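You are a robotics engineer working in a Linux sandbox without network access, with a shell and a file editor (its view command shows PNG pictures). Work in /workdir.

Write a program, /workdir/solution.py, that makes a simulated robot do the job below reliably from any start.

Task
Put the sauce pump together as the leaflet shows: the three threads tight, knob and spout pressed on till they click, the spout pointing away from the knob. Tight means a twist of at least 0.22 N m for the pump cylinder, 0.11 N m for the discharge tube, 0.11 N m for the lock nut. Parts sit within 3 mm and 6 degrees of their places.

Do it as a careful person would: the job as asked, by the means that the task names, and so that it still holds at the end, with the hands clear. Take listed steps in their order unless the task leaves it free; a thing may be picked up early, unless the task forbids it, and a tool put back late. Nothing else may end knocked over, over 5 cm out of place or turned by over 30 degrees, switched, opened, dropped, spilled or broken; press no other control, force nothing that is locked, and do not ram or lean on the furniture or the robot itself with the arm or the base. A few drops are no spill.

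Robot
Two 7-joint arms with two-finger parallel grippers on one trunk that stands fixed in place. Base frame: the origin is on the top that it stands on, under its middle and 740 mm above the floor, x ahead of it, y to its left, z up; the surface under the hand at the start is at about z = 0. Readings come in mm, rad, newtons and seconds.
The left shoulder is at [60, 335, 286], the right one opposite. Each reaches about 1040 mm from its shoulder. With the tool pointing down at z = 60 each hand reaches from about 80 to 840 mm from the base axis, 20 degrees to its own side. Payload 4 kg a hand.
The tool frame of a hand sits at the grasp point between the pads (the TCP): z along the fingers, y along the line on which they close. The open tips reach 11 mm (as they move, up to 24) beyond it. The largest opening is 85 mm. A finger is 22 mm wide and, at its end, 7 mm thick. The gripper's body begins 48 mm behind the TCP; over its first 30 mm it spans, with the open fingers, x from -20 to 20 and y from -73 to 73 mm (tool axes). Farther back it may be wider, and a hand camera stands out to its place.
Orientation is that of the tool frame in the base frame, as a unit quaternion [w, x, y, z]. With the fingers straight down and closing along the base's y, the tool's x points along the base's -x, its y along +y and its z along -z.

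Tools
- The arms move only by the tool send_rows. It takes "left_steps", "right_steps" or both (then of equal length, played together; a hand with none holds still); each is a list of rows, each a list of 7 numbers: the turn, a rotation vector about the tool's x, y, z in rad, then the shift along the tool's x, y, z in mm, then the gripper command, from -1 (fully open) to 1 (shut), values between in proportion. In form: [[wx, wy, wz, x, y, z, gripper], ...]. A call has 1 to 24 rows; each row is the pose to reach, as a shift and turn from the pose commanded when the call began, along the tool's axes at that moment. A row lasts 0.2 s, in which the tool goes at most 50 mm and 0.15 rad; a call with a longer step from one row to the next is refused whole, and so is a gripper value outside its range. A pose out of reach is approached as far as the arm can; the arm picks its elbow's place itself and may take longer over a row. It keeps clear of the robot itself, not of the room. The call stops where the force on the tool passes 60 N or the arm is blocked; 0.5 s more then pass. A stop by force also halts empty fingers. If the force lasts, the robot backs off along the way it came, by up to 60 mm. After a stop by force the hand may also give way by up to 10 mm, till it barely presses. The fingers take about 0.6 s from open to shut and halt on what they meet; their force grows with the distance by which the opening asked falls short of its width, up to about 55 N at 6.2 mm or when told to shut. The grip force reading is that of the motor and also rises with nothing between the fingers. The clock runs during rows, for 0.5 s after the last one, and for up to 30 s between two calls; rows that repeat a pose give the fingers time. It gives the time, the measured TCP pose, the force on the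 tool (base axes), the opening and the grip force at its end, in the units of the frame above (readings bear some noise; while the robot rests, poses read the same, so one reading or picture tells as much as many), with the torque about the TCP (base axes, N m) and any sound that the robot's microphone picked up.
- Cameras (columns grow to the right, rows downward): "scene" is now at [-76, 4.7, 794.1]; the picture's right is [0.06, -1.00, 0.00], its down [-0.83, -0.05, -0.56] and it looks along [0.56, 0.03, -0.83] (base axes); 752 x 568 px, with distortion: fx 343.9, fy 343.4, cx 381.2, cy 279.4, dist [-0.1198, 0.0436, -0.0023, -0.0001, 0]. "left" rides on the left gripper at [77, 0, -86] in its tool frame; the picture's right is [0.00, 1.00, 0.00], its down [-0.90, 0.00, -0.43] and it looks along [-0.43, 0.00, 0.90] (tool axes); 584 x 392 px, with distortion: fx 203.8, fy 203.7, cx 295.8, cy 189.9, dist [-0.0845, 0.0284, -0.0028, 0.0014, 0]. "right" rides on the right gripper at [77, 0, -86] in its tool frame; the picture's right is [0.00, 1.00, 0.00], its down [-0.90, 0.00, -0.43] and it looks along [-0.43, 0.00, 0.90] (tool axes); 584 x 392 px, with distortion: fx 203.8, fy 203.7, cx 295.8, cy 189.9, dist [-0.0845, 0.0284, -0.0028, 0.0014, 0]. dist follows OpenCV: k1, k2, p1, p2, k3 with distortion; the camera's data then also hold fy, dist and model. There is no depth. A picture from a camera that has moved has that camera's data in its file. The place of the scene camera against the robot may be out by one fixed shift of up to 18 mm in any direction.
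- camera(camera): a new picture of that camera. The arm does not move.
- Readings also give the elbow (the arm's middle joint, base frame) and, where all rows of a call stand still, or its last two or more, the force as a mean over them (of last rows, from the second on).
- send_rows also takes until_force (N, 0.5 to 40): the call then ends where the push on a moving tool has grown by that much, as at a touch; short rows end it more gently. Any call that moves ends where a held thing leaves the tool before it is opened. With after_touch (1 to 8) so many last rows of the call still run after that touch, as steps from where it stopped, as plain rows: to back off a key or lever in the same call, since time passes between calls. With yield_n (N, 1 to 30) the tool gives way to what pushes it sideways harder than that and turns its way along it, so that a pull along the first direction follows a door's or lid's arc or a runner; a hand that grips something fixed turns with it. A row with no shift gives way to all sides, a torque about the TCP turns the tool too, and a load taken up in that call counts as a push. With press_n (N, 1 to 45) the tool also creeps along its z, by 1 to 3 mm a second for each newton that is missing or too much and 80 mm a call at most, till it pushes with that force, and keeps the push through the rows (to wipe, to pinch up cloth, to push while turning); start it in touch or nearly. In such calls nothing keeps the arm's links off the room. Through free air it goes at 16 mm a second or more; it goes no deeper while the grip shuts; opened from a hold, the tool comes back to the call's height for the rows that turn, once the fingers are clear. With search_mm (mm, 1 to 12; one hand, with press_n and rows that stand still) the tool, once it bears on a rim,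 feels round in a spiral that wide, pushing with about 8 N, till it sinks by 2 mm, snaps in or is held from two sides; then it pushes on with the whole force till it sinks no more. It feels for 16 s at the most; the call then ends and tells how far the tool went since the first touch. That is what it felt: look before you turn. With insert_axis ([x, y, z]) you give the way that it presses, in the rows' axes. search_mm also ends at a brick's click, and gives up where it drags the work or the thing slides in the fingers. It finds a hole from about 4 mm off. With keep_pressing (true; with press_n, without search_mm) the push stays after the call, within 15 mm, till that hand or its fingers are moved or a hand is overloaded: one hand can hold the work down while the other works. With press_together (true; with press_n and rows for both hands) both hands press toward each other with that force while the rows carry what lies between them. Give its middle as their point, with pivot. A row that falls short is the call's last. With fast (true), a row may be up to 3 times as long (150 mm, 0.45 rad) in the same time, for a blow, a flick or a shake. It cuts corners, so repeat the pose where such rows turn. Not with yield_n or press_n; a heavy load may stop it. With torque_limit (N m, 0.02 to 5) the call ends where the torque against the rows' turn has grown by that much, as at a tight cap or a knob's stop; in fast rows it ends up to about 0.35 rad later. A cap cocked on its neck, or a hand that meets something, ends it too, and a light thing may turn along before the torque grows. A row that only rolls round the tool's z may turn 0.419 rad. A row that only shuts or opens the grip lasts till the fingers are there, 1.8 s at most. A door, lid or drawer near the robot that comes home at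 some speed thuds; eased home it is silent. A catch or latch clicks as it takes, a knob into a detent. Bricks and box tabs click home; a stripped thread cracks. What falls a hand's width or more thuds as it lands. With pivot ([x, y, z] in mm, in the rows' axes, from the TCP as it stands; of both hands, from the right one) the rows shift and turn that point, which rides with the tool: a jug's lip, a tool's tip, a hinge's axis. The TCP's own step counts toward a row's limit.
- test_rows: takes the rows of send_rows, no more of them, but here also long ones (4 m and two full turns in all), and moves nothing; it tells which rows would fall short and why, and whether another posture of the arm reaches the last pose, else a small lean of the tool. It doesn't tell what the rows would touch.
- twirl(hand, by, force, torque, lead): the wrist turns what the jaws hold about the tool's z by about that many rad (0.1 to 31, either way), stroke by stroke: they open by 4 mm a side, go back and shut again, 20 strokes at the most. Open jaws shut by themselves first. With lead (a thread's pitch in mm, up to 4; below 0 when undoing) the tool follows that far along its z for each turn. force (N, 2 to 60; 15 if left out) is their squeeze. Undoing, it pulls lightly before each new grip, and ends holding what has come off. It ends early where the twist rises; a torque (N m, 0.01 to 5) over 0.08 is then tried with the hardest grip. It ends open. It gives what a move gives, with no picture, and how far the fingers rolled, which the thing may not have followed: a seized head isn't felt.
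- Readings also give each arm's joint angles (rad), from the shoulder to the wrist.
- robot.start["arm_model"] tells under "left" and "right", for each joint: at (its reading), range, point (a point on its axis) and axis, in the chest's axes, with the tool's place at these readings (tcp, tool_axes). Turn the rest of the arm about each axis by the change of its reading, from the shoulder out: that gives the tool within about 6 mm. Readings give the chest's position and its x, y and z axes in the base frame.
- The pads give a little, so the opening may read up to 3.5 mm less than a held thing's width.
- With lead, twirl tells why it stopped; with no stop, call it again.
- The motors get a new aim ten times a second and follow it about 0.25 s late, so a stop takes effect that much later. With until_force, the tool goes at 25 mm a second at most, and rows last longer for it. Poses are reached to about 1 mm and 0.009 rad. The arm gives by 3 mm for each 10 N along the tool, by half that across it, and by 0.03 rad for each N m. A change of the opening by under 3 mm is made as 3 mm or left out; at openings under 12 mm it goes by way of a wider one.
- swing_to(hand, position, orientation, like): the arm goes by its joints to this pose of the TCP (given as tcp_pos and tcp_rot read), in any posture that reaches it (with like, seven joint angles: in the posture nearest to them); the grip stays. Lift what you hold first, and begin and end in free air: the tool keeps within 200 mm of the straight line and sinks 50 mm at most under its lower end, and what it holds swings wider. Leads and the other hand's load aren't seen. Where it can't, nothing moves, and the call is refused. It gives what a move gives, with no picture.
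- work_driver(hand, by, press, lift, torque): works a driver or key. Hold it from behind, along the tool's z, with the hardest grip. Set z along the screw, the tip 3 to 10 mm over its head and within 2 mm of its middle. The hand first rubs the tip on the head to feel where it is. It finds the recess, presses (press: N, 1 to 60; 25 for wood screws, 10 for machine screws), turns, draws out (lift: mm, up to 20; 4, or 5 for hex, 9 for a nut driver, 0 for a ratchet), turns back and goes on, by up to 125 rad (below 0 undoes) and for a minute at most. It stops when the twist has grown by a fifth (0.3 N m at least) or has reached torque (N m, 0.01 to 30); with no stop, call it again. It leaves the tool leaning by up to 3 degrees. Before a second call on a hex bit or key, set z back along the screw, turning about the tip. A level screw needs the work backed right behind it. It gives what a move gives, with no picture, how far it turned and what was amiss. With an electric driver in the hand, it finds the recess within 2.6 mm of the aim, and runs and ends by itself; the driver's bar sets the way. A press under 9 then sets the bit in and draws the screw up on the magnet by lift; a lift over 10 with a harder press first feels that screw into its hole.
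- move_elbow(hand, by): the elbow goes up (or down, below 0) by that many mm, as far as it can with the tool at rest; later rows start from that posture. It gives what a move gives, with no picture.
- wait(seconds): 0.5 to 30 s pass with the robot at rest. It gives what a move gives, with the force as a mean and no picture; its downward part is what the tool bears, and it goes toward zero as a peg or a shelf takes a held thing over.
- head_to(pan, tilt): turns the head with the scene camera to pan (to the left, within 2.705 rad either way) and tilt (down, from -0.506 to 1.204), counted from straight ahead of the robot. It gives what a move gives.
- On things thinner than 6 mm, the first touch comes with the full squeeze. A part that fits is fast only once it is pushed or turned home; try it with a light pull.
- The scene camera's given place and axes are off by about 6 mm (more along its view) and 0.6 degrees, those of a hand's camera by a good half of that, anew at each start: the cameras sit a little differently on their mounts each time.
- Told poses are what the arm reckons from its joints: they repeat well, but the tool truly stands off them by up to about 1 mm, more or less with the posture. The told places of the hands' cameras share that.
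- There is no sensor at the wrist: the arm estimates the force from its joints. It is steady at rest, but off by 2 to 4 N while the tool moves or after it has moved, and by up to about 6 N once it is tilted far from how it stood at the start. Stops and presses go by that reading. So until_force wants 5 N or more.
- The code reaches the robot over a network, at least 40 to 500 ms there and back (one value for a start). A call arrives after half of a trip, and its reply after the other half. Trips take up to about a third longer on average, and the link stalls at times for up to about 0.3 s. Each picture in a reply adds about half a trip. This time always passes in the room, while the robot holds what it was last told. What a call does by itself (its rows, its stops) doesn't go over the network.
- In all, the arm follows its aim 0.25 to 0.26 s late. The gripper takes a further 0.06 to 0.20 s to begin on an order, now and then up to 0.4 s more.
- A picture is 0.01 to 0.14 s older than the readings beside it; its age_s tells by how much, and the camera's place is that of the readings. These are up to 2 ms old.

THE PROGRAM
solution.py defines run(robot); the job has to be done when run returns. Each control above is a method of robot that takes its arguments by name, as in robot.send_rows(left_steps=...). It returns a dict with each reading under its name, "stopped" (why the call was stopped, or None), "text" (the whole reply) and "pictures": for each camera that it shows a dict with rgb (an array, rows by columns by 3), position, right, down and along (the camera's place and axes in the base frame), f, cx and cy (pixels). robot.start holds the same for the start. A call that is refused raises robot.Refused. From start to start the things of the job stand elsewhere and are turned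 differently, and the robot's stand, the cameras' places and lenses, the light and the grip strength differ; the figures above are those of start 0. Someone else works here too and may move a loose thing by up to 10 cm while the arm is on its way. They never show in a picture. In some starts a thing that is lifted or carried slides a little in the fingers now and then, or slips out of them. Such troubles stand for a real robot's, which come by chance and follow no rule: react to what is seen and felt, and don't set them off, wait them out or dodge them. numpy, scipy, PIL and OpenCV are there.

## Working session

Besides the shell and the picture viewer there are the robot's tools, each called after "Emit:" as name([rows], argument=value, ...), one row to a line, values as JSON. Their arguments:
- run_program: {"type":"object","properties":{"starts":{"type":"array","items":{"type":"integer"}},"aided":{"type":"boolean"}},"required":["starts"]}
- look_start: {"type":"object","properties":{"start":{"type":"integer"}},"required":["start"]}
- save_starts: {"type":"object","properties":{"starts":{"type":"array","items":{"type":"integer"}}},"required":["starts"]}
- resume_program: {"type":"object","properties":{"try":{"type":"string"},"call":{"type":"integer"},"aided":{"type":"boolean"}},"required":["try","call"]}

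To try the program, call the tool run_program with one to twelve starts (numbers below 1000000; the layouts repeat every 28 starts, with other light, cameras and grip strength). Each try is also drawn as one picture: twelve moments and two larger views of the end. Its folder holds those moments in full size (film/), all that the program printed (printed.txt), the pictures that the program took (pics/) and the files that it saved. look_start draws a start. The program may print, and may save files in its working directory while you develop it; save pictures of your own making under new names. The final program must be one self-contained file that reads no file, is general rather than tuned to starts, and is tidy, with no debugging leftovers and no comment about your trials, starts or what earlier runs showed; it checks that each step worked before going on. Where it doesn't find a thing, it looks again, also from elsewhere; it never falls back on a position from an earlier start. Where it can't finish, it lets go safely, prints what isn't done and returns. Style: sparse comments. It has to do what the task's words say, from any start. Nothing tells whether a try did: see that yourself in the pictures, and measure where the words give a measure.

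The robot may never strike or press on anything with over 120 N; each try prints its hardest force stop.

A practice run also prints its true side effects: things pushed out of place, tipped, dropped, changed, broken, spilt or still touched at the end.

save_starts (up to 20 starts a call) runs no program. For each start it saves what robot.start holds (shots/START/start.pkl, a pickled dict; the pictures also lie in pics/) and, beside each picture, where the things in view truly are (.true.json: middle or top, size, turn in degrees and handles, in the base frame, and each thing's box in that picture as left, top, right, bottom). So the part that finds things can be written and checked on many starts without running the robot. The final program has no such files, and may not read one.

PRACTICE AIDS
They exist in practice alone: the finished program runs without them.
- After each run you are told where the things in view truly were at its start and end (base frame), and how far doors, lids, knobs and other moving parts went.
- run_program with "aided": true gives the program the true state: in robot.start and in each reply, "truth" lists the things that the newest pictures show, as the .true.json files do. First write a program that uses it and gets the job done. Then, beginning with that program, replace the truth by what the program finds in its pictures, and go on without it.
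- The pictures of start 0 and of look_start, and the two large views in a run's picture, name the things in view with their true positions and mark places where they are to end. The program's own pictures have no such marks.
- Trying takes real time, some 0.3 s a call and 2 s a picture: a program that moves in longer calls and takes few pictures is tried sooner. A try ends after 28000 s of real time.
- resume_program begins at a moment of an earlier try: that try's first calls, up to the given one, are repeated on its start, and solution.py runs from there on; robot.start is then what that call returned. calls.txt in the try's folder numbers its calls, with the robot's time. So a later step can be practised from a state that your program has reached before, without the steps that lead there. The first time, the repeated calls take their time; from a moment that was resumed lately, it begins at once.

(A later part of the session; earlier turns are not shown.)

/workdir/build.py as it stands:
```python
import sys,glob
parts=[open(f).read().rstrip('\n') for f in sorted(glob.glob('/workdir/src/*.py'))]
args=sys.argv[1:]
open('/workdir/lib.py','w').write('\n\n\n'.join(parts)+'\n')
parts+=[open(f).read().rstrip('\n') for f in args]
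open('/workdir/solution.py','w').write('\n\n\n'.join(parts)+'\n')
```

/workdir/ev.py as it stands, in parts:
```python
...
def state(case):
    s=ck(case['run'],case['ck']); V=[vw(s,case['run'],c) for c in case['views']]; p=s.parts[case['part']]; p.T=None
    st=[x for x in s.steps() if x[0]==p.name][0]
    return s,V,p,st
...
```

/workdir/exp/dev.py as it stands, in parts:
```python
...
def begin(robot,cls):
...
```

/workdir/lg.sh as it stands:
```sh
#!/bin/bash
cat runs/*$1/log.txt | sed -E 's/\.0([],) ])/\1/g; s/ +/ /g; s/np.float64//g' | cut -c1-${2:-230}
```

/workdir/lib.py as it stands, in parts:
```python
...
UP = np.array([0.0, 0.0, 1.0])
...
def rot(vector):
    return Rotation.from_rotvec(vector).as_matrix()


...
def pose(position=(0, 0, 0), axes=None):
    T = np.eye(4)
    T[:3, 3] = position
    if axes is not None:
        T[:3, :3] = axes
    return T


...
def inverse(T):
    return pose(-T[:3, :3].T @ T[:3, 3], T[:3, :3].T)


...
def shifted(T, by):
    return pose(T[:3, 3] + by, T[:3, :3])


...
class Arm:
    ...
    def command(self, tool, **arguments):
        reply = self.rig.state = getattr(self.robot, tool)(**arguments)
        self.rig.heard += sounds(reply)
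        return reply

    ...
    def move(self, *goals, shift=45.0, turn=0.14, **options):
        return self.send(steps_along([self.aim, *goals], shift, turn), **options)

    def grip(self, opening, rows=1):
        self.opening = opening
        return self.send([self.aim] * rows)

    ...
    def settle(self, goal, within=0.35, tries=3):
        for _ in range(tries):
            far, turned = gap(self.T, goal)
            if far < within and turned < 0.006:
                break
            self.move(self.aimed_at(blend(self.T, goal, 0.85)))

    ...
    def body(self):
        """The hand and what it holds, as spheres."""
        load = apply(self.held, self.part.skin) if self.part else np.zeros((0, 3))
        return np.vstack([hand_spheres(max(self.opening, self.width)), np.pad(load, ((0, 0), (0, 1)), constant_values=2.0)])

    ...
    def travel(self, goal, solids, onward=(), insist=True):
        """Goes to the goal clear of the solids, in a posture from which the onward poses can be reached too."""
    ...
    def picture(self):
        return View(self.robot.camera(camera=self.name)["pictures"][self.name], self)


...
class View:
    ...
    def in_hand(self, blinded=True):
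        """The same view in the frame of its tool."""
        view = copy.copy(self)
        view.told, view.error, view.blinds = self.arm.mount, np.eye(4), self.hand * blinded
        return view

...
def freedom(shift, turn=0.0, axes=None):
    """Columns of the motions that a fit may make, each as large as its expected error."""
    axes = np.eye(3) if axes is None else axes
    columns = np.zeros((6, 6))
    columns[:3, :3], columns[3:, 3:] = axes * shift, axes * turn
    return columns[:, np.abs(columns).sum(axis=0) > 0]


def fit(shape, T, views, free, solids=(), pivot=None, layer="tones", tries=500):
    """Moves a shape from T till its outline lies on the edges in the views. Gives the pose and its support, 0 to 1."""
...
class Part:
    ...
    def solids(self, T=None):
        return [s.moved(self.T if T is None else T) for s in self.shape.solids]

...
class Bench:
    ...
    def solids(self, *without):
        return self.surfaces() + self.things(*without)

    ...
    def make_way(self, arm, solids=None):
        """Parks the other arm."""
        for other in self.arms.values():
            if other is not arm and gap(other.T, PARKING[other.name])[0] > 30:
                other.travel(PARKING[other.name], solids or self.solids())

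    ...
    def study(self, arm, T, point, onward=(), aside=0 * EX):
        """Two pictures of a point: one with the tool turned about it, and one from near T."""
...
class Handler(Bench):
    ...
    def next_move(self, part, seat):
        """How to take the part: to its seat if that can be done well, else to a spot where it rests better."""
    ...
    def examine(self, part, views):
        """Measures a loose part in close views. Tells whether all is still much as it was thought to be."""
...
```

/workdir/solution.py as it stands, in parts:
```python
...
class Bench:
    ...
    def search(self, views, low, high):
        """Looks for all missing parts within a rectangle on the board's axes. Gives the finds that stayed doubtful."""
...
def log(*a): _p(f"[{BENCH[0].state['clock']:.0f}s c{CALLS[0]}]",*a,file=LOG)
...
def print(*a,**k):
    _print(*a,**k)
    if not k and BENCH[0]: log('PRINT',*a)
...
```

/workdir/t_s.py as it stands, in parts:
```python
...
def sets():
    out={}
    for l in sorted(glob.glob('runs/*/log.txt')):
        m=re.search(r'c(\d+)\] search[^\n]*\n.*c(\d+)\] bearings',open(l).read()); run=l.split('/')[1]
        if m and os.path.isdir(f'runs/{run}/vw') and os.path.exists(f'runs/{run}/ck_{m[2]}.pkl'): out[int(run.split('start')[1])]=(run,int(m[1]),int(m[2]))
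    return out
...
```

View /workdir/v/a.png

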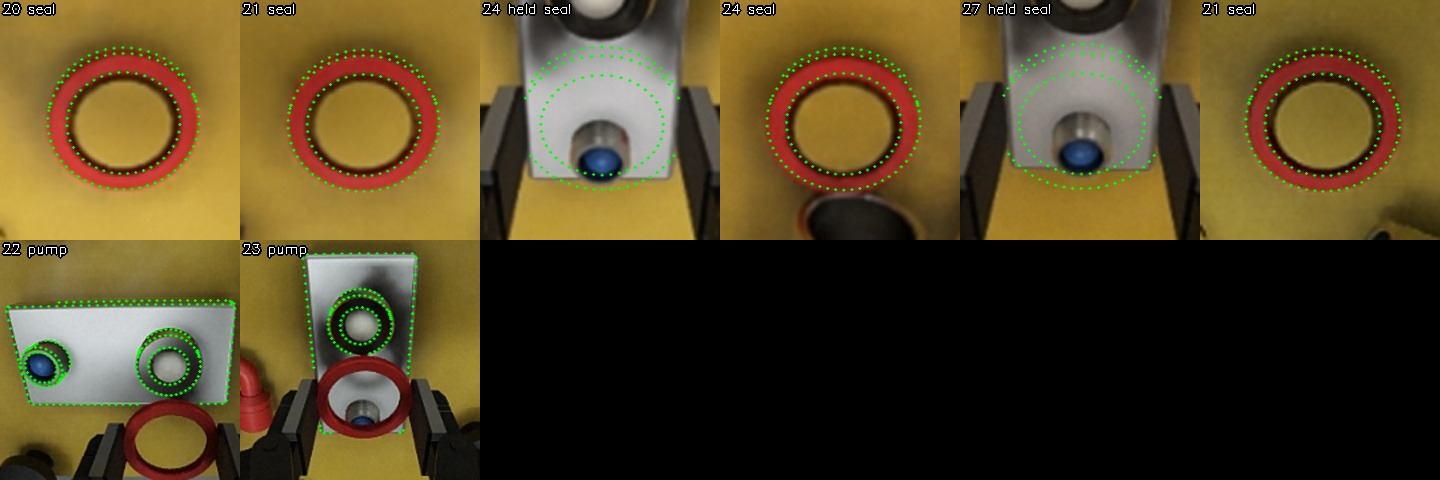

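```bash
cd /workdir && python3 - <<'E'
import glob,re
for f in sorted(glob.glob('runs/*/log.txt')):
    L=open(f).read().splitlines(); out=[]
    for i,l in enumerate(L):
        m=re.search(r'taken seal width ([\d.]+)/[\d.]+ now ([\d.]+) grip ([-\d.]+)',l)
        if m:
            h=next((re.search(r'held seal ([\d.]+).*end \[\s*\S+\s+\S+\s+([\d.]+)',x) for x in L[i:i+5] if 'held seal' in x),None)
            pl=[x for x in L[:i] if 'plan seal' in x]
            out.append(f"{pl[-1].split()[5][0] if pl else ''}{m[1]}/{m[2]} g{m[3]} s{h[1] if h else '-'} z{h[2][:4] if h else ''}")
    if out:
        sq=re.search(r'"seal".*squeeze=([\d.]+)',open(f.replace('log.txt','solution.py')).read()); print(f[5:-8].replace('_start','/'),sq and sq[1],' | '.join(out[:3]))
E
grep -l -i "seal" exp/*.py; ls exp
```

```text
014/0 1.5 l43.7/43.7 g0.1 s0.10 z22.8
014/8 1.5 r44.0/44.0 g0.1 s0.55 z23.1
025/8 1.9 r43.7/43.7 g0.4 s0.55 z19.5
044/0 1.9 l43.2/43.2 g0.6 s0.54 z19.4
044/2 1.9 r43.1/43.1 g0.3 s0.51 z18.5
044/3 1.9 l43.2/43.2 g0.1 s0.52 z19.1
044/5 1.9 l43.2/43.2 g0.7 s0.56 z19.3
048/12 1.9 r43.2/43.2 g0.6 s0.47 z18.4
048/13 1.9 l43.2/43.2 g0.4 s0.52 z18.8
048/14 1.9 r43.5/43.5 g0.1 s0.55 z18.4
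048/15 1.9 r43.3/43.3 g0.8 s0.59 z18.2
048/16 1.9 r43.2/43.2 g0.1 s0.60 z18.7
048/17 1.9 r43.0/43.0 g0.1 s0.57 z18.6
048/18 1.9 r43.8/43.8 g0.6 s0.54 z19.1
048/19 1.9 l43.2/43.2 g0.3 s0.60 z18.5
048/20 1.9 l43.2/43.2 g0.8 s0.49 z19.0
048/21 1.9 r43.2/43.2 g1.6 s0.44 z18.6
048/22 1.9 l43.7/43.7 g0.1 s0.53 z19.0
048/23 1.9 r43.2/43.2 g0.7 s0.54 z18.9
049/13 1.9 l43.6/43.6 g1.3 s0.53 z22.8
049/14 1.9 r43.5/43.5 g0.2 s0.59 z22.8
049/15 1.9 r43.7/43.7 g0.7 s0.61 z22.8
049/16 1.9 r43.5/42.9 g0.0 s0.12 z23.1
049/17 1.9 r43.8/42.7 g0.2 s0.12 z22.9
049/18 1.9 r43.8/43.8 g0.8 s0.54 z22.5
049/20 1.9 l43.6/43.2 g0.1 s0.09 z23.8
049/24 1.9 r43.7/43.7 g1.1 s0.62 z23.7
049/25 1.9 r43.7/43.7 g0.8 s0.49 z22.9
049/26 1.9 r43.7/43.7 g0.8 s0.49 z23.2
049/27 1.9 r43.5/43.5 g0.4 s0.54 z22.8
049/8 1.9 r43.7/43.7 g0.3 s0.49 z22.8
052/100 1.9 r43.2/43.2 g0.2 s0.59 z18.4
052/108 1.9 r43.7/42.8 g0.1 s0.12 z19.4 | r43.7/42.8 g0.2 s0.11 z19.3 | r43.7/43.1 g0.3 s0.26 z18.9
052/84 1.9 l43.2/43.2 g0.1 s0.12 z18.8 | l43.5/43.2 g0.1 s0.07 z19.9 | l43.5/43.2 g0.1 s0.09 z19.2
052/85 1.9 r43.2/43.2 g0.4 s0.61 z18.5
052/86 1.9 r43.2/43.2 g0.9 s0.63 z18.9
052/87 1.9 r43.2/43.7 g0.2 s0.57 z18.6
052/88 1.9 l43.6/43.6 g0.1 s0.53 z19.4
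052/89 1.9 l43.2/42.8 g0.1 s0.12 z19.2 | r43.6/43.6 g0.6 s0.49 z18.7
052/90 1.9 l43.1/43.1 g0.5 s0.52 z18.5
052/91 1.9 l43.2/43.2 g0.5 s0.55 z18.5
052/93 1.9 r43.2/43.2 g0.3 s0.49 z18.6
052/94 1.9 l43.5/43.5 g1.7 s0.48 z19.7
exp/dev.py
exp/e2.py
dev.py
e1.py
e2.py
e3.py
e4.py
explore_lib.py
x1.py
x2.py
x3.py
x4.py
```

```bash
cd /workdir && cut -c1-220 exp/e2.py | head -30; grep -l "seal" runs/01[5-9]*/log.txt runs/02[0-5]*/log.txt | tr '\n' ' '; for r in 015 016 017 018 019 020 021 022 023 024; do f=$(ls -d runs/${r}_* | head -1); grep -q -i seal $f/log.txt 2>/dev/null && { echo "-- $f"; grep -v " > " $f/log.txt | cut -c1-150 | head -9; }; done 2>/dev/null | head -60; grep -n "checkpoint blue" runs/052_start108/log.txt
```

```text
def obstacles0(T):
    B=pose((484,-10,0),rot(UP*np.radians(135)))
    S=[Solid(pose((500,0,-50)),(2000,2000,50)),Solid(B@pose((0,-44.5,13)),(290,140,13))]
    for t in T:
        c=np.array(t['centre'])
        if t['name']=='sauce pump leaflet':
            L=pose((c[0],c[1],0),rot(UP*np.radians(t['yaw'])))
            S.append(Solid(L@pose((0,0,133),rot(EX*-.55)),(215,30,160),10))
        elif t['name']=='plunger': S.append(Solid(pose(c),(16,85),10))
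        else: S.append(Solid(pose((c[0],c[1],0)),(max(t['size'])/2,t['foot_top_z'][1])))
    return S
def run(robot):
    x=X(robot); T=robot.start['truth']
    if isinstance(T,dict): T=sum([v if isinstance(v,list) else v['things'] for v in T.values()],[])
    S=obstacles0(T); P={t['name']:np.array(t['centre']) for t in T}; P['body']=np.array([484,-10,30.])
    H=hand_spheres(85)
    x.go('right',shifted(x.T('right'),[0,0,130]))
    x.swing('right',pose((380,-600,400),axes_from(-UP,-EY)))
    x.swing('left',pose((480,150,330),axes_from(-UP,EX)))
    def visit(h,G,tag):
        T0=x.T(h); hi=lambda T: shifted(T,[0,0,max(0,230-T[2,3])])
        def free(A,B):
            path=np.array([blend(A,B,s) for s in np.linspace(0,1,25)]); q=np.array(x.last[h+'_joint angles'])[None]
            if clearance(carried(H,path),S).min()<3: return False
            for g in path:
                q,ok=x.K[h].solve(g[None],q,4)
                if x.K[h].margin(q)[0]<.05: return False
            return ok[0]
        if not free(T0,G):
            x.go(h,hi(T0))
runs/015_start8/log.txt runs/018_start0/log.txt runs/018_start8/log.txt runs/019_start8/log.txt runs/020_start8/log.txt runs/021_start8/log.txt runs/023_start8/log.txt runs/024_start8/log.txt runs/025_start8/log.txt -- runs/015_start8
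[379s c163] start tcp [-24.6  -1.2 120.6] F [ 1.  -2.5 -0.7] M [0.4, 0.16, 0.05] w 40.0 q7 0.578 g 35.2
[380s c164] down 0 tcp [-25.1  -0.9 118.6] F [-0.2 -2.7 -3.3] M [0.11, 0.09, 0.1] w 40.0 q7 0.579 g 34.5
[381s c165] down 1 tcp [-25.1  -1.  118.5] F [-1.5 -0.9 -0.3] M [0.14, 0.06, 0.18] w 39.5 q7 0.579 g 34.3
[383s c166] down 2 tcp [-25.1  -1.3 118.3] F [-2.2 -0.4  3.6] M [0.14, 0.13, 0.15] w 39.5 q7 0.579 g 34.0
[384s c167] down 3 tcp [-25.2  -1.4 118.3] F [-3.1  0.1  5.7] M [0.16, 0.14, 0.15] w 39.5 q7 0.579 g 33.7
[385s c168] down 4 tcp [-25.2  -1.4 118.3] F [-3.6  0.5  7.2] M [0.18, 0.15, 0.16] w 39.5 q7 0.579 g 33.9
[385s c169] [{'name': 'cylinder seal', 'centre': [504.0, -27.0, 29.0], 'size': [45.0, 45.0, 5.0], 'yaw': 119.0, 'tilt': 0, 'foot_top_z': [26.0, 31.0]}
[385s c169] taken
[385s c169] bottom [-24.3  -0.9  38.7]
-- runs/018_start0
[81s c34] search 9.0s 10 views; missing []
[125s c46] bearings 13.6s [484.84 -10.57  -0.35] [array([-1.17, -0.73, -2.11]), array([0.72, 1.64, 4.58])]
[125s c46]    body [ 0  0 25] t0 | white ball [ 119 -135   23] t0 | blue ball [117 150   8] t0 | seal [-130 -105   23] t1 | cylinder [-110  -37   34] 
[125s c46] === checkpoint bearings
[125s c46] plan white ball 1.2s left final w 16.0 pitch 0 tool tilt 0 -> 0 from [ 119.3 -134.8   22.8] t 0.0
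[135s c51] examine white ball 0.2s True [ 118.7 -134.3   22.5] t 0.0 like 1.16 th [0, 1]
[143s c55] taken white ball width 16.1/16.0 now 16.1 grip 16.4
[148s c59] held white ball 0.59 d [-0.04 -0.49  0.08] [0. 0. 0.] end [ 0.73 -0.46 30.09] th 2
[148s c59] pump 0.48 [ 0.4  1.3 -0. ] [0. 0. 0.] [3, 4]
-- runs/019_start8
[247s c94] start tcp [-129.5 -103.9   43. ] F [-1.1 -1.8  2.4] w 57.1 g 0.1 [('der seal', [-130.5, -104.5, 22.8], [45.0, 45.0, 5.0], 135.0, 0, [20.0, 
[250s c97] grip 43.5 tcp [-129.5 -104.    43.1] F [-1.  -1.9  2.3] w 44.0 g 2.6 [('der seal', [-130.5, -104.5, 22.8], [45.0, 45.0, 5.0], 135.0, 0, [20
[253s c100] up 0 tcp [-129.5 -103.8   46.7] F [-0.8 -1.2  1.1] w 43.1 g 0.1 [('der seal', [-130.5, -104.5, 22.8], [45.0, 45.0, 5.0], 135.0, 0, [20.0, 
[255s c103] up 1 tcp [-129.5 -103.9   49.5] F [-0.3 -0.2  0.8] w 43.1 g 0.1 [('der seal', [-130.5, -104.5, 22.8], [45.0, 45.0, 5.0], 135.0, 0, [20.0, 
[258s c106] up 2 tcp [-129.3 -103.6   52.6] F [-1.   0.7  0.5] w 43.1 g 0.0 [('der seal', [-130.5, -104.5, 22.8], [45.0, 45.0, 5.0], 135.0, 0, [20.0, 
[263s c110] open tcp [-129.5 -103.6   43.1] F [-1.5  0.3  2.3] w 56.3 g 0.2 [('der seal', [-130.5, -104.5, 22.8], [45.0, 45.0, 5.0], 135.0, 0, [20.0, 
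[266s c113] grip 41 tcp [-129.5 -103.7   43.2] F [-1.6  0.1  2.5] w 44.0 g 11.2 [('der seal', [-130.5, -104.5, 22.8], [45.0, 45.0, 5.0], 135.0, 0, [20
[269s c116] up 0 tcp [-129.3 -103.8   46.5] F [-1.1  0.5  2.2] w 40.9 g 0.3 [('der seal', [-129.8, -105.3, 23.8], [45.0, 45.0, 5.0], 134.0, 6, [19.0, 
[271s c119] up 1 tcp [-129.5 -104.1   49.8] F [-2.3 -0.3  1.4] w 40.3 g 0.0 [('der seal', [-129.8, -105.3, 22.8], [45.0, 45.0, 5.0], 134.0, 0, [20.0, 
-- runs/020_start8
[228s c93] plan seal 0.8s right final w 45.0 pitch 0 tool tilt 1 -> 0 from [-130.  -105.2   22.6] t 0.8
[239s c98] examine seal 0.3s True [-129.7 -104.3   22.2] t 0.8 like 1.16 th [0, 1]
[250s c104]   ! take the seal slipped from the fingers
[250s c104] Traceback (most recent call last):
  File "solution.py", line 1771, in run
    arm,tool=approach(s,P[name],u,z,mouth)
             ~~~~~~~~^^^^^^^^^^^^^^^^^^^^^
  File "solution.py", line 1729, in approach
    arm,seat=s.fetch(p,seat)
-- runs/021_start8
[247s c94] start tcp [-130.3 -104.3   38.8] F [-0.3 -2.   1.7] w 57.1 g 0.1 [('der seal', [-130.5, -104.5, 22.8], [45.0, 45.0, 5.0], 135.0, 0, [20.0, 
[251s c98] grip 38.5 41 tcp [-130.  -104.    38.5] F [-0.4 -2.   1.6] w 44.0 g 10.7 [('der seal', [-129.8, -103.8, 22.8], [45.0, 45.0, 5.0], 135.0, 0,
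[254s c101] up 0 tcp [-130.  -103.9   40.6] F [-1.  -1.9  1.5] w 43.7 g 11.6 [('der seal', [-129.8, -103.8, 22.8], [45.0, 45.0, 5.0], 135.0, 0, [21.0,
[258s c104] up 1 tcp [-130.2 -103.9   46.7] F [-0.9 -1.4  4. ] w 40.0 g 0.4 [('der seal', [-130.5, -106.0, 22.8], [45.0, 45.0, 5.0], 134.0, 3, [20.0, 
[260s c107] up 2 tcp [-130.1 -104.    46.8] F [-0.2 -0.7  1.4] w 40.0 g 0.1 [('der seal', [-129.8, -105.3, 22.8], [45.0, 45.0, 5.0], 133.0, 2, [20.0, 
[263s c110] up 3 tcp [-130.1 -104.    50.1] F [-1.  -0.8  1.6] w 40.0 g 0.1 [('der seal', [-129.8, -105.3, 22.8], [45.0, 45.0, 5.0], 133.0, 0, [20.0, 
[266s c113] open tcp [-130.3 -104.2   49.6] F [-0.8 -0.9  1.7] w 56.8 g 0.1 [('der seal', [-129.8, -105.3, 22.8], [45.0, 45.0, 5.0], 133.0, 0, [20.0, 
[270s c117] grip 36 41 tcp [-130.3 -104.3   36.4] F [-0.2  0.2  2.3] w 43.1 g 8.1 [('der seal', [-130.5, -104.5, 22.8], [45.0, 45.0, 5.0], 132.0, 0, [
[273s c120] up 0 tcp [-130.1 -104.3   38.2] F [ 0.5 -0.7  0. ] w 42.3 g 4.4 [('der seal', [-130.5, -104.5, 23.8], [45.0, 45.0, 5.0], 132.0, 0, [21.0, 
-- runs/023_start8
[252s c98] 43.0 ([0.6, -0.5, 14.0], 0, 43.7, 0.7) ([0.7, 0.0, 15.2], 0, 43.7, 1.0)
[255s c101] air 40 tcp [-129.6 -104.2   50.3] F [-0.5 -1.2  0.4] w 39.5 g 0.1 [('der seal', [-130.5, -104.5, 22.8], [45.0, 45.0, 5.0], 133.0, 0, [20.0
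[261s c105] later tcp [-129.6 -104.2   50.3] F [-0.6 -1.1  0.3] w 39.5 g 0.0 [('der seal', [-130.5, -104.5, 22.8], [45.0, 45.0, 5.0], 133.0, 0, [20.0,
[261s c106] air 40 ([1.0, 0.1, 27.5], 0, 39.5, 0.1) ([1.0, 0.1, 27.5], 0, 39.5, 0.0)
-- runs/024_start8
[228s c93] plan seal 0.7s right final w 45.0 pitch 0 tool tilt 1 -> 0 from [-130.  -105.2   22.6] t 0.8
[239s c98] examine seal 0.2s True [-129.8 -104.3   22.3] t 0.9 like 1.13 th [0, 1]
[256s c109] 0 43.3 lost ([0.4, -0.5, 14.3], 0, 30, 44.8, 5.3) ([-0.3, 0.7, 24.5], 0, 30, 43.1, 0.1) ([-0.2, 0.7, 24.3], 0, 30, 43.1, 0.0)
[270s c119] 0 42.9 lost ([0.0, -0.2, 15.1], 1, 0, 44.8, 15.9) ([0.9, 0.1, 24.9], 0, 1, 42.3, 0.6) ([1.0, 0.2, 25.0], 0, 1, 42.0, 0.1)
26:[257s c110] === checkpoint blue ball
```

```bash
cd /workdir && for r in 021 022 023 024 025; do echo -- $r; grep -v " > " runs/${r}_start8/log.txt | sed -E "s/\[\('der seal', \[([^]]*)\], \[[^]]*\], ([-0-9.]*), ([0-9]*).*/\1 y\2 t\3/; s/tcp \[[^]]* ([0-9.]+) ?\]/z\1/; s/F \[[^]]*\]//; s/^\[[^]]*\] //; s/ +/ /g" | cut -c1-150 | head -24 | grep -v "^open\|^plan\|^examine"; done; sed -n '/^def run/,$p' runs/024_start8/solution.py | tail -28 | cut -c1-200
```

```text
-- 021
start z38.8 w 57.1 g 0.1 -130.5, -104.5, 22.8 y135.0 t0
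grip 38.5 41 z38.5 w 44.0 g 10.7 -129.8, -103.8, 22.8 y135.0 t0
up 0 z40.6 w 43.7 g 11.6 -129.8, -103.8, 22.8 y135.0 t0
up 1 z46.7 w 40.0 g 0.4 -130.5, -106.0, 22.8 y134.0 t3
up 2 z46.8 w 40.0 g 0.1 -129.8, -105.3, 22.8 y133.0 t2
up 3 z50.1 w 40.0 g 0.1 -129.8, -105.3, 22.8 y133.0 t0
grip 36 41 z36.4 w 43.1 g 8.1 -130.5, -104.5, 22.8 y132.0 t0
up 0 z38.2 w 42.3 g 4.4 -130.5, -104.5, 23.8 y132.0 t0
up 1 z41.7 w 42.3 g 3.4 -129.8, -103.8, 22.8 y133.0 t1
up 2 z46.3 w 41.2 g 0.7 -129.8, -105.3, 23.8 y132.0 t6
up 3 z49.9 w 40.9 g 0.0 -129.8, -105.3, 22.8 y133.0 t0
grip 38.5 0 z38.6 w 43.1 g 41.2 -130.5, -104.5, 22.8 y133.0 t1
up 0 z43.7 w 30.0 g 41.2 -96.6, -100.3, 20.8 y144.0 t163
up 1 z44. w 30.0 g 41.8 -96.6, -100.3, 20.8 y144.0 t163
up 2 z44.2 w 29.7 g 41.8 -96.6, -100.3, 20.8 y144.0 t164
up 3 z44.2 w 29.7 g 41.6 -96.6, -100.3, 20.8 y144.0 t164
grip 38.5 43 z35.7 w 43.1 g 0.1 -96.6, -100.3, 20.8 y144.0 t164
up 0 z39. w 43.1 g 0.1 -96.6, -100.3, 20.8 y144.0 t164
up 1 z42. w 43.1 g 0.0 -96.6, -100.3, 20.8 y144.0 t164
up 2 z44.9 w 43.1 g 0.1 -96.6, -100.3, 20.8 y144.0 t164
up 3 z47.6 w 43.1 g 0.1 -96.6, -100.3, 20.8 y144.0 t164
-- 022
44.6 8 ([0.5, -0.4, 14.1], 0, 44.5, 0.0) ([0.9, -0.1, 24.4], 0, 44.5, 0.1) ([1.0, -0.1, 23.9], 0, 44.5, 0.0)
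44.2 8 ([0.2, -0.4, 14.3], 0, 44.5, 0.1) ([-0.1, 0.2, 25.0], 0, 44.5, 0.1) ([-0.0, -0.1, 24.3], 0, 44.5, 0.1)
43.8 8 ([-0.2, 0.0, 13.9], 0, 43.7, 0.2) ([-0.0, -0.1, 14.7], 0, 43.7, 0.1) ([0.0, -0.1, 14.6], 0, 43.7, 0.1)
43.4 8 ([-0.1, -0.2, 14.1], 0, 43.7, 0.1) ([0.0, -0.2, 23.9], 0, 43.7, 0.2) ([0.0, -0.3, 23.5], 0, 43.7, 0.0)
43.0 8 ([0.6, -0.1, 13.9], 1, 43.1, 3.0) ([0.9, -0.5, 15.8], 1, 42.8, 1.2) ([1.0, -0.4, 15.5], 1, 42.8, 1.2)
42.5 8 ([-0.9, 0.2, 14.9], 1, 43.7, 3.8) ([-1.1, -0.1, 24.5], 0, 42.8, 1.4) ([-1.1, -0.1, 24.6], 0, 42.3, 0.1)
42 8 ([-1.4, 18.7, 3.4], 90, 42.3, 3.1) ([0.0, 6.3, 24.0], 15, 41.7, 0.0) ([-0.1, 6.1, 24.2], 15, 41.7, 0.0)
41 8 ([-0.1, 2.4, 8.8], 28, 44.8, 20.9) ([-0.1, 2.4, 8.9], 30, 44.8, 19.9) ([-0.1, 2.8, 7.0], 35, 44.0, 17.0)
-- 023
43.0 ([0.6, -0.5, 14.0], 0, 43.7, 0.7) ([0.7, 0.0, 15.2], 0, 43.7, 1.0)
air 40 z50.3 w 39.5 g 0.1 -130.5, -104.5, 22.8 y133.0 t0
later z50.3 w 39.5 g 0.0 -130.5, -104.5, 22.8 y133.0 t0
air 40 ([1.0, 0.1, 27.5], 0, 39.5, 0.1) ([1.0, 0.1, 27.5], 0, 39.5, 0.0)
-- 024
0 43.3 lost ([0.4, -0.5, 14.3], 0, 30, 44.8, 5.3) ([-0.3, 0.7, 24.5], 0, 30, 43.1, 0.1) ([-0.2, 0.7, 24.3], 0, 30, 43.1, 0.0)
0 42.9 lost ([0.0, -0.2, 15.1], 1, 0, 44.8, 15.9) ([0.9, 0.1, 24.9], 0, 1, 42.3, 0.6) ([1.0, 0.2, 25.0], 0, 1, 42.0, 0.1)
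0 42.5 lost ([-0.1, 0.3, 14.3], 1, 30, 44.8, 8.7) ([0.1, 0.1, 24.0], 0, 30, 42.0, 0.0) ([0.1, 0.1, 24.0], 0, 30, 42.0, 0.1)
0 42.1 lost ([0.1, 0.2, 15.1], 1, 30, 44.8, 9.4) ([0.2, 0.5, 24.6], 0, 29, 42.0, 0.1) ([0.1, 0.4, 24.5], 0, 29, 42.0, 0.2)
0 41.7 lost ([0.7, 0.2, 14.9], 2, 1, 44.8, 12.5) ([-0.2, 0.3, 24.2], 0, 29, 41.2, 0.1) ([-0.3, 0.5, 24.3], 0, 29, 41.2, 0.0)
15 43.3 OK ([0.8, 0.5, 14.4], 1, 15, 43.1, 0.4) ([1.2, 0.3, 14.6], 1, 15, 43.1, 0.5) ([1.3, 0.1, 14.3], 1, 15, 43.1, 0.7)
15 42.9 OK ([0.6, -0.1, 14.9], 0, 15, 43.1, 0.8) ([0.8, -0.2, 14.9], 0, 15, 43.1, 0.2) ([0.8, -0.2, 15.7], 0, 15, 43.1, 0.2)
15 42.5 lost ([0.3, 0.2, 14.8], 0, 15, 43.7, 3.6) ([0.2, 0.1, 18.8], 0, 15, 42.8, 1.3) ([0.4, 0.1, 24.6], 0, 15, 42.3, 0.0)
15 42.1 lost ([-0.5, -0.1, 14.9], 1, 15, 43.1, 4.0) ([0.2, -0.2, 25.4], 0, 15, 42.3, 1.2) ([0.4, -0.3, 24.7], 0, 15, 42.0, 0.0)
15 41.7 lost ([-0.0, -0.3, 14.3], 1, 14, 43.7, 8.5) ([-0.2, -0.2, 24.4], 0, 14, 41.7, 2.2) ([-0.1, -0.1, 24.4], 0, 14, 40.9, 0.0)
7 43.3 lost ([0.4, 0.3, 14.6], 1, 8, 44.5, 4.9) ([-0.1, -0.3, 24.5], 0, 8, 42.8, 0.0) ([-0.0, -0.4, 24.3], 0, 8, 42.8, 0.1)
7 42.9 lost ([-0.6, -0.5, 15.2], 1, 7, 44.5, 5.2) ([-0.7, 0.9, 24.8], 0, 7, 42.8, 0.1) ([-0.7, 0.9, 24.7], 0, 7, 42.8, 0.0)
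7 42.5 lost ([-0.7, -0.2, 14.8], 1, 7, 44.5, 8.5) ([0.8, 0.1, 24.6], 0, 7, 42.0, 0.2) ([1.0, -0.1, 24.6], 0, 7, 41.7, 0.0)
7 42.1 lost ([0.0, 0.7, 14.8], 1, 7, 44.5, 8.6) ([-0.2, 0.3, 24.7], 0, 8, 42.0, 0.1) ([0.0, 0.4, 24.6], 0, 8, 41.7, 0.2)
7 41.7 lost ([0.8, 0.2, 14.8], 1, 7, 44.5, 11.8) ([0.7, -0.0, 24.9], 0, 7, 40.9, 0.0) ([0.8, 0.0, 24.7], 0, 7, 40.9, 0.0)
22 43.3 lost ([0.6, -0.2, 14.7], 1, 21, 44.5, 4.3) ([0.5, -0.1, 24.8], 0, 21, 42.8, 0.0) ([0.8, -0.2, 24.6], 0, 21, 42.8, 0.1)
22 42.9 lost ([0.6, 0.0, 14.6], 1, 22, 44.5, 5.1) ([0.4, 0.2, 24.7], 0, 22, 43.1, 0.2) ([0.4, 0.2, 24.6], 0, 22, 42.8, 0.1)
22 42.5 lost ([1.2, -0.3, 13.7], 1, 22, 44.5, 15.7) ([1.6, -0.4, 23.8], 0, 21, 42.8, 0.0) ([1.7, -0.5, 23.7], 0, 21, 42.8, 0.0)
22 42.1 lost ([2.2, -0.5, 13.8], 0, 22, 44.5, 8.4) ([2.0, -0.6, 23.9], 0, 22, 42.0, 1.1) ([2.0, -0.5, 24.2], 0, 22, 41.7, 0.1)
22 41.7 lost ([1.1, -0.6, 14.4], 1, 22, 44.5, 7.9) ([1.1, -0.4, 23.4], 2, 22, 42.0, 0.9) ([1.3, -0.5, 24.4], 0, 22, 41.7, 0.0)
-- 025
taken seal width 43.7/45.0 now 43.7 grip 0.4
held seal 0.55 d [-0.29 0.84 0.18] [-0.2 -1.2 -0. ] end [-0.1 0.84 19.56] th 2
pump 0.46 [ 0.1 0.9 -0.4] [ 0. 0. -0.8] [3, 4]
settled [ 0.37 -0.28 0.39]
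down None [-0.13 -0.08 -0.51] [-1.4 0. 2.9]
[('der seal', [-24.4, 0.0, 28.8], 119.0, 0, [26.0, 31.0]), ('ump body', [0.3, 0.7, 24.8], 135.0, 0, [12.0, 38.0])]
=== checkpoint seal
taken cylinder width 40.9/40.6 now 40.9 grip 41.7
held cylinder 0.52 d [-1.08 0.94 0.12] [ 0.1 -0.4 0.1] end [-48.99 0.64 60.27] th 8
taken cylinder width 40.9/40.6 now 40.9 grip 41.3
held cylinder 0.62 d [ 0.5 0.63 -0.67] [ 0.6 -0.2 0. ] end [-0.15 0.37 79.54] th 13
pump 0.56 [ 0. 0.4 -0.8] [ 0. 0. -0.2] [14, 15]
settled [-0.2 0.14 -0.16]
=== checkpoint over cylinder
down z117.4 yaw -67.8 M [0.17, -0.11, 0.15] w 40.9 g 41.2 [-24.1 1.7 37.8]
down z117.4 yaw -67.8 M [0.2, -0.07, 0.12] w 40.9 g 41.4 [-24.2 1.7 37.8]
def run(robot):
    s,fresh=begin(robot,Assembler)
    try:
        p=s.parts['seal']; seat=s.body.T@pose((-24,0,31.5))
        (arm,way,p.T,end),final=s.next_move(p,seat); s.make_way(arm); arm.grip(70)
        tool=p.T@way[0]; V=s.study(arm,tool@pose((0,0,-50)),p.centre,[tool]); s.examine(p,V)
        c=p.centre; T0=pose((c[0],c[1],37.5),axes_from(-UP,tool[:3,0])); arm.opening=52; arm.travel(shifted(T0,30*UP),s.solids(),[T0])
        def seal():
            T=[t for t in s.robot.camera(camera=arm.name)['truth'] if t['name']=='cylinder seal'][0]
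            yaw=np.degrees(np.arctan2(arm.T[1,1],arm.T[0,1]))
            return apply(inverse(arm.T),T['centre']).round(1).tolist(),T['tilt'],round((yaw-T['yaw'])%30),arm.width,s.state[arm.name+'_gripper_force'],T['yaw']
        for ang in (0,15,7,22):
          for w in (43.3,42.9,42.5,42.1,41.7):
            y=seal()[-1]; cur=np.degrees(np.arctan2(T0[1,1],T0[0,1])); d=(y+ang-cur+15)%30-15
            T1=pose(T0[:3,3],rot(UP*np.radians(d))@T0[:3,:3])
            arm.aim=arm.T; arm.move(T1,shift=6); arm.settle(T1,.5,2); arm.grip(w); a=seal()
            r=arm.move(shifted(arm.aim,10*UP),shift=8); b=seal(); arm.command('wait',seconds=4.); c=seal()
            log(ang,w,'OK  ' if c[0][2]<20 else 'lost',a[:5],b[:5],c[:5])
            if c[0][2]<20: arm.move(shifted(T1,(c[0][2]-a[0][2]+.5)*UP),shift=4)
            arm.grip(52)
    except Exception: log(traceback.format_exc()); print(traceback.format_exc()[-400:])
```

```bash
cd /workdir && cat > exp/x5.py <<'E'
def run(robot):
    s,fresh=begin(robot,Assembler)
    try:
        p=s.parts['seal']; seat=s.body.T@pose((-24,0,31.5))
        (arm,way,p.T,end),final=s.next_move(p,seat); s.make_way(arm); arm.grip(70)
        tool=p.T@way[0]; V=s.study(arm,tool@pose((0,0,-50)),p.centre,[tool]); s.examine(p,V)
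        T0=p.T@way[0]; home=s.board@p.home; arm.opening=52; arm.travel(shifted(T0,30*UP),s.solids(),[T0])
        def seal():
            T=[t for t in s.robot.camera(camera=arm.name)['truth'] if t['name']=='cylinder seal'][0]
            return T['centre'][2],T['tilt'],T['yaw']
        def seen():
            T,sup=fit(p.shape,inverse(arm.T)@pose(np.r_[p.T[:2,3],20]),[arm.picture().in_hand()],freedom((1.5,1.5,.2))); return T[:2,3].round(1)
        first=True
        for dy,dyaw,w,dz in [(None,0,43.1,0)]+[(y,0,43.1,0) for y in (0,.7,-.7,1.4,-1.4,0)]+[(0,a,43.1,0) for a in (2.5,-2.5,5,-5)]+[(0,0,w,0) for w in (43.5,42.7,42.4,43.3,42.9)]+[(0,0,43.1,z) for z in (-1,2,3.5)]+[(0,0,42.7,z) for z in (-1,2,3.5)]:
            z,t,y=seal()
            if z>24 or t>5: log('not home',z,t); break
            cur=np.degrees(np.arctan2(T0[1,1],T0[0,1])); d=(y+15+dyaw-cur+15)%30-15
            T1=pose(T0[:3,3]+dz*UP,rot(UP*np.radians(d))@T0[:3,:3])
            arm.aim=arm.T; arm.move(T1,shift=8); arm.settle(T1,.6,2); o=seen()
            if dy is not None:
                T1=arm.T@pose((0,o[1]+dy,0)); arm.settle(T1,.2,3)
            o2=seen(); f0=arm.force; arm.grip(w); a=(arm.width,s.state[arm.name+'_gripper_force'],(arm.T[:3,:3].T@(arm.force-f0))[1].round(1)); low=arm.T
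            arm.move(shifted(arm.aim,30*UP),shift=8); b=seal(); w2=arm.width; arm.command('wait',seconds=12.); c=seal()
            log('T',dy,dyaw,w,dz,'OK  ' if c[0]>40 else 'lost','off',o,o2,*a,'up',b[:2],w2,c[:2],'yaw',y)
            if c[0]>40: arm.move(shifted(low,(50-c[0]+3.2)*UP),shift=5)
            arm.grip(52)
    except Exception: log(traceback.format_exc()); print(traceback.format_exc()[-400:])
E
python3 build.py exp/dev.py exp/x5.py
```

```text
(no output)
```

Emit:
resume_program(try="052_start108", call=110, aided=true)

```text
start 108: the program ran to its end; ended at 760 s after 313 calls; force stops 0; side effects: none; picture: runs/053_start108/film.png
truly, at the start (base frame, mm): large valve ball middle [370.0, 211.0, 20.0], turned -158.0 degrees; small valve ball middle [396.0, 144.0, 19.0], turned 3.0 degrees; cylinder seal middle [651.0, -28.0, 23.0], turned 135.0 degrees; plunger middle [897.0, -160.0, 10.0], turned -135.0 degrees; bridge plate middle [435.0, 230.0, 24.0], turned 135.0 degrees; guide bush middle [539.0, -155.0, 20.0], turned -158.0 degrees; gauging collar middle [752.0, -108.0, 22.0], turned 135.0 degrees; gauging collar middle [706.0, -154.0, 22.0], turned 135.0 degrees; return spring middle [700.0, 16.0, 37.0], turned -4.0 degrees; spring washer middle [516.0, 106.0, 24.0], turned 135.0 degrees; pump cylinder middle [435.0, -135.0, 26.0], turned -167.0 degrees; discharge tube middle [257.0, 163.0, 23.0], turned 103.0 degrees; lock nut middle [626.0, 101.0, 18.0], turned -141.0 degrees; pump knob middle [353.0, 117.0, 28.0], turned -34.0 degrees; pump spout middle [395.0, -64.0, 17.0], turned 119.0 degrees; sauce pump leaflet middle [256.0, -158.0, 133.0], turned 140.0 degrees
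truly, at the end (base frame, mm): large valve ball middle [502.0, -27.0, 34.0], turned 135.0 degrees; small valve ball middle [457.0, 16.0, 33.0], turned -42.0 degrees; cylinder seal middle [651.0, -27.0, 23.0], turned 135.0 degrees; plunger middle [897.0, -160.0, 10.0], turned -135.0 degrees; bridge plate middle [435.0, 230.0, 24.0], turned 135.0 degrees; guide bush middle [539.0, -155.0, 20.0], turned -158.0 degrees; gauging collar middle [752.0, -108.0, 22.0], turned 135.0 degrees; gauging collar middle [706.0, -154.0, 22.0], turned 135.0 degrees; return spring middle [700.0, 16.0, 37.0], turned -4.0 degrees; spring washer middle [516.0, 106.0, 24.0], turned 135.0 degrees; pump cylinder middle [435.0, -135.0, 26.0], turned -167.0 degrees; discharge tube middle [260.0, 163.0, 23.0], turned 45.0 degrees; lock nut middle [626.0, 101.0, 18.0], turned -141.0 degrees; pump knob middle [353.0, 117.0, 28.0], turned -34.0 degrees; pump spout middle [395.0, -64.0, 17.0], turned 119.0 degrees; pump drying board middle [516.0, 21.0, 13.0], turned 135.0 degrees
checkpoint (0.9930230441190652, '/workdir/runs/052_start108/ck_110.pkl')
```

```bash
cd /workdir; ./lg.sh 053_start108 170 | grep -v " > " | sed 's/^\[[^]]*\] //'
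```

```text
plan seal 0.9s right final w 45 pitch 0 tool tilt 1 -> 0 from [-129.9 -105.2 22.7] t 1.2
examine seal 0.2s True [-130.7 -104.5 22.5] t 0 like 1.14 th [0, 1]
T None 0 43.1 0 lost off [ 0.4 -0.5] [ 0.1 -0.6] 43.1 2 -1.4 up (23, 0) 42.8 (23, 0) yaw 135.0
T 0 0 43.1 0 lost off [ 0.7 -0.5] [0.8 0.9] 43.7 2.3 0 up (23, 0) 43.7 (23, 0) yaw 135.0
T 0.7 0 43.1 0 lost off [ 0.3 -1.2] [ 0.2 -1.2] 43.7 2.2 0.4 up (23, 0) 42.8 (23, 0) yaw 135.0
T -0.7 0 43.1 0 lost off [ 1.8 -0.1] [1.6 0.9] 43.7 2.4 -0 up (23, 0) 42.8 (23, 0) yaw 135.0
T 1.4 0 43.1 0 lost off [ 0.9 -1.2] [ 0.9 -1.1] 43.7 2.5 -0.9 up (23, 0) 42.8 (23, 0) yaw 135.0
T -1.4 0 43.1 0 lost off [0.4 0.1] [1. 1.7] 43.7 1.9 -0.1 up (23, 0) 42.8 (23, 0) yaw 135.0
T 0 0 43.1 0 lost off [ 1. -2.2] [ 1.6 -0.4] 43.7 1.8 -0.1 up (46, 1) 43.1 (23, 0) yaw 135.0
T 0 2.5 43.1 0 lost off [ 0.3 -1.2] [0.6 1. ] 43.7 3.2 -0.5 up (23, 0) 42.8 (23, 0) yaw 135.0
T 0 -2.5 43.1 0 lost off [ 0.7 -0.6] [0.7 0.3] 44 4.9 0.4 up (23, 0) 42.8 (23, 0) yaw 137.0
T 0 5 43.1 0 lost off [ 0. -2.2] [-0.3 0.5] 44 4.8 -1.2 up (23, 0) 42.8 (23, 0) yaw 135.0
T 0 -5 43.1 0 lost off [-0.6 -0.9] [-1.2 -0. ] 44.5 5.2 0 up (23, 0) 42.8 (23, 0) yaw 137.0
T 0 0 43.5 0 lost off [-0.3 -0.2] [-0.2 -0.1] 44 0 0.1 up (23, 0) 44 (23, 0) yaw 136.0
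T 0 0 42.7 0 lost off [-0.1 0.4] [-0.3 0.4] 43.1 1.8 -0.2 up (23, 0) 42.8 (23, 0) yaw 136.0
T 0 0 42.4 0 lost off [-0. 0.7] [-0.1 -0.3] 43.1 2.1 -0.6 up (23, 0) 42.8 (23, 0) yaw 136.0
T 0 0 43.3 0 lost off [-0.2 0.5] [-0.8 0. ] 43.1 2 0 up (23, 0) 42.8 (23, 0) yaw 136.0
T 0 0 42.9 0 lost off [-0.3 0.9] [-0.3 -0.4] 43.7 1.8 0.2 up (23, 0) 42.8 (23, 0) yaw 135.0
T 0 0 43.1 -1 lost off [-0.5 1. ] [ 0.5 -0.2] 43.7 1.7 -0.7 up (23, 0) 42.8 (23, 0) yaw 135.0
T 0 0 43.1 2 lost off [ 0.8 -0.4] [0.6 0.7] 43.7 1.7 -0.2 up (23, 0) 42.8 (23, 0) yaw 135.0
T 0 0 43.1 3.5 lost off [0.5 0.7] [ 1.3 -0.2] 43.7 2.7 0 up (23, 0) 42.8 (23, 0) yaw 135.0
T 0 0 42.7 -1 lost off [0.9 0.7] [ 0.6 -0.4] 43.1 2.3 -0.6 up (23, 0) 43.1 (23, 0) yaw 135.0
T 0 0 42.7 2 lost off [0.4 0.3] [0.4 0.1] 43.7 2.5 -0.7 up (23, 0) 42.8 (23, 0) yaw 135.0
T 0 0 42.7 3.5 lost off [-0.4 0.2] [-0.4 0.2] 43.7 2.9 0.3 up (23, 0) 42.8 (23, 0) yaw 135.0
```

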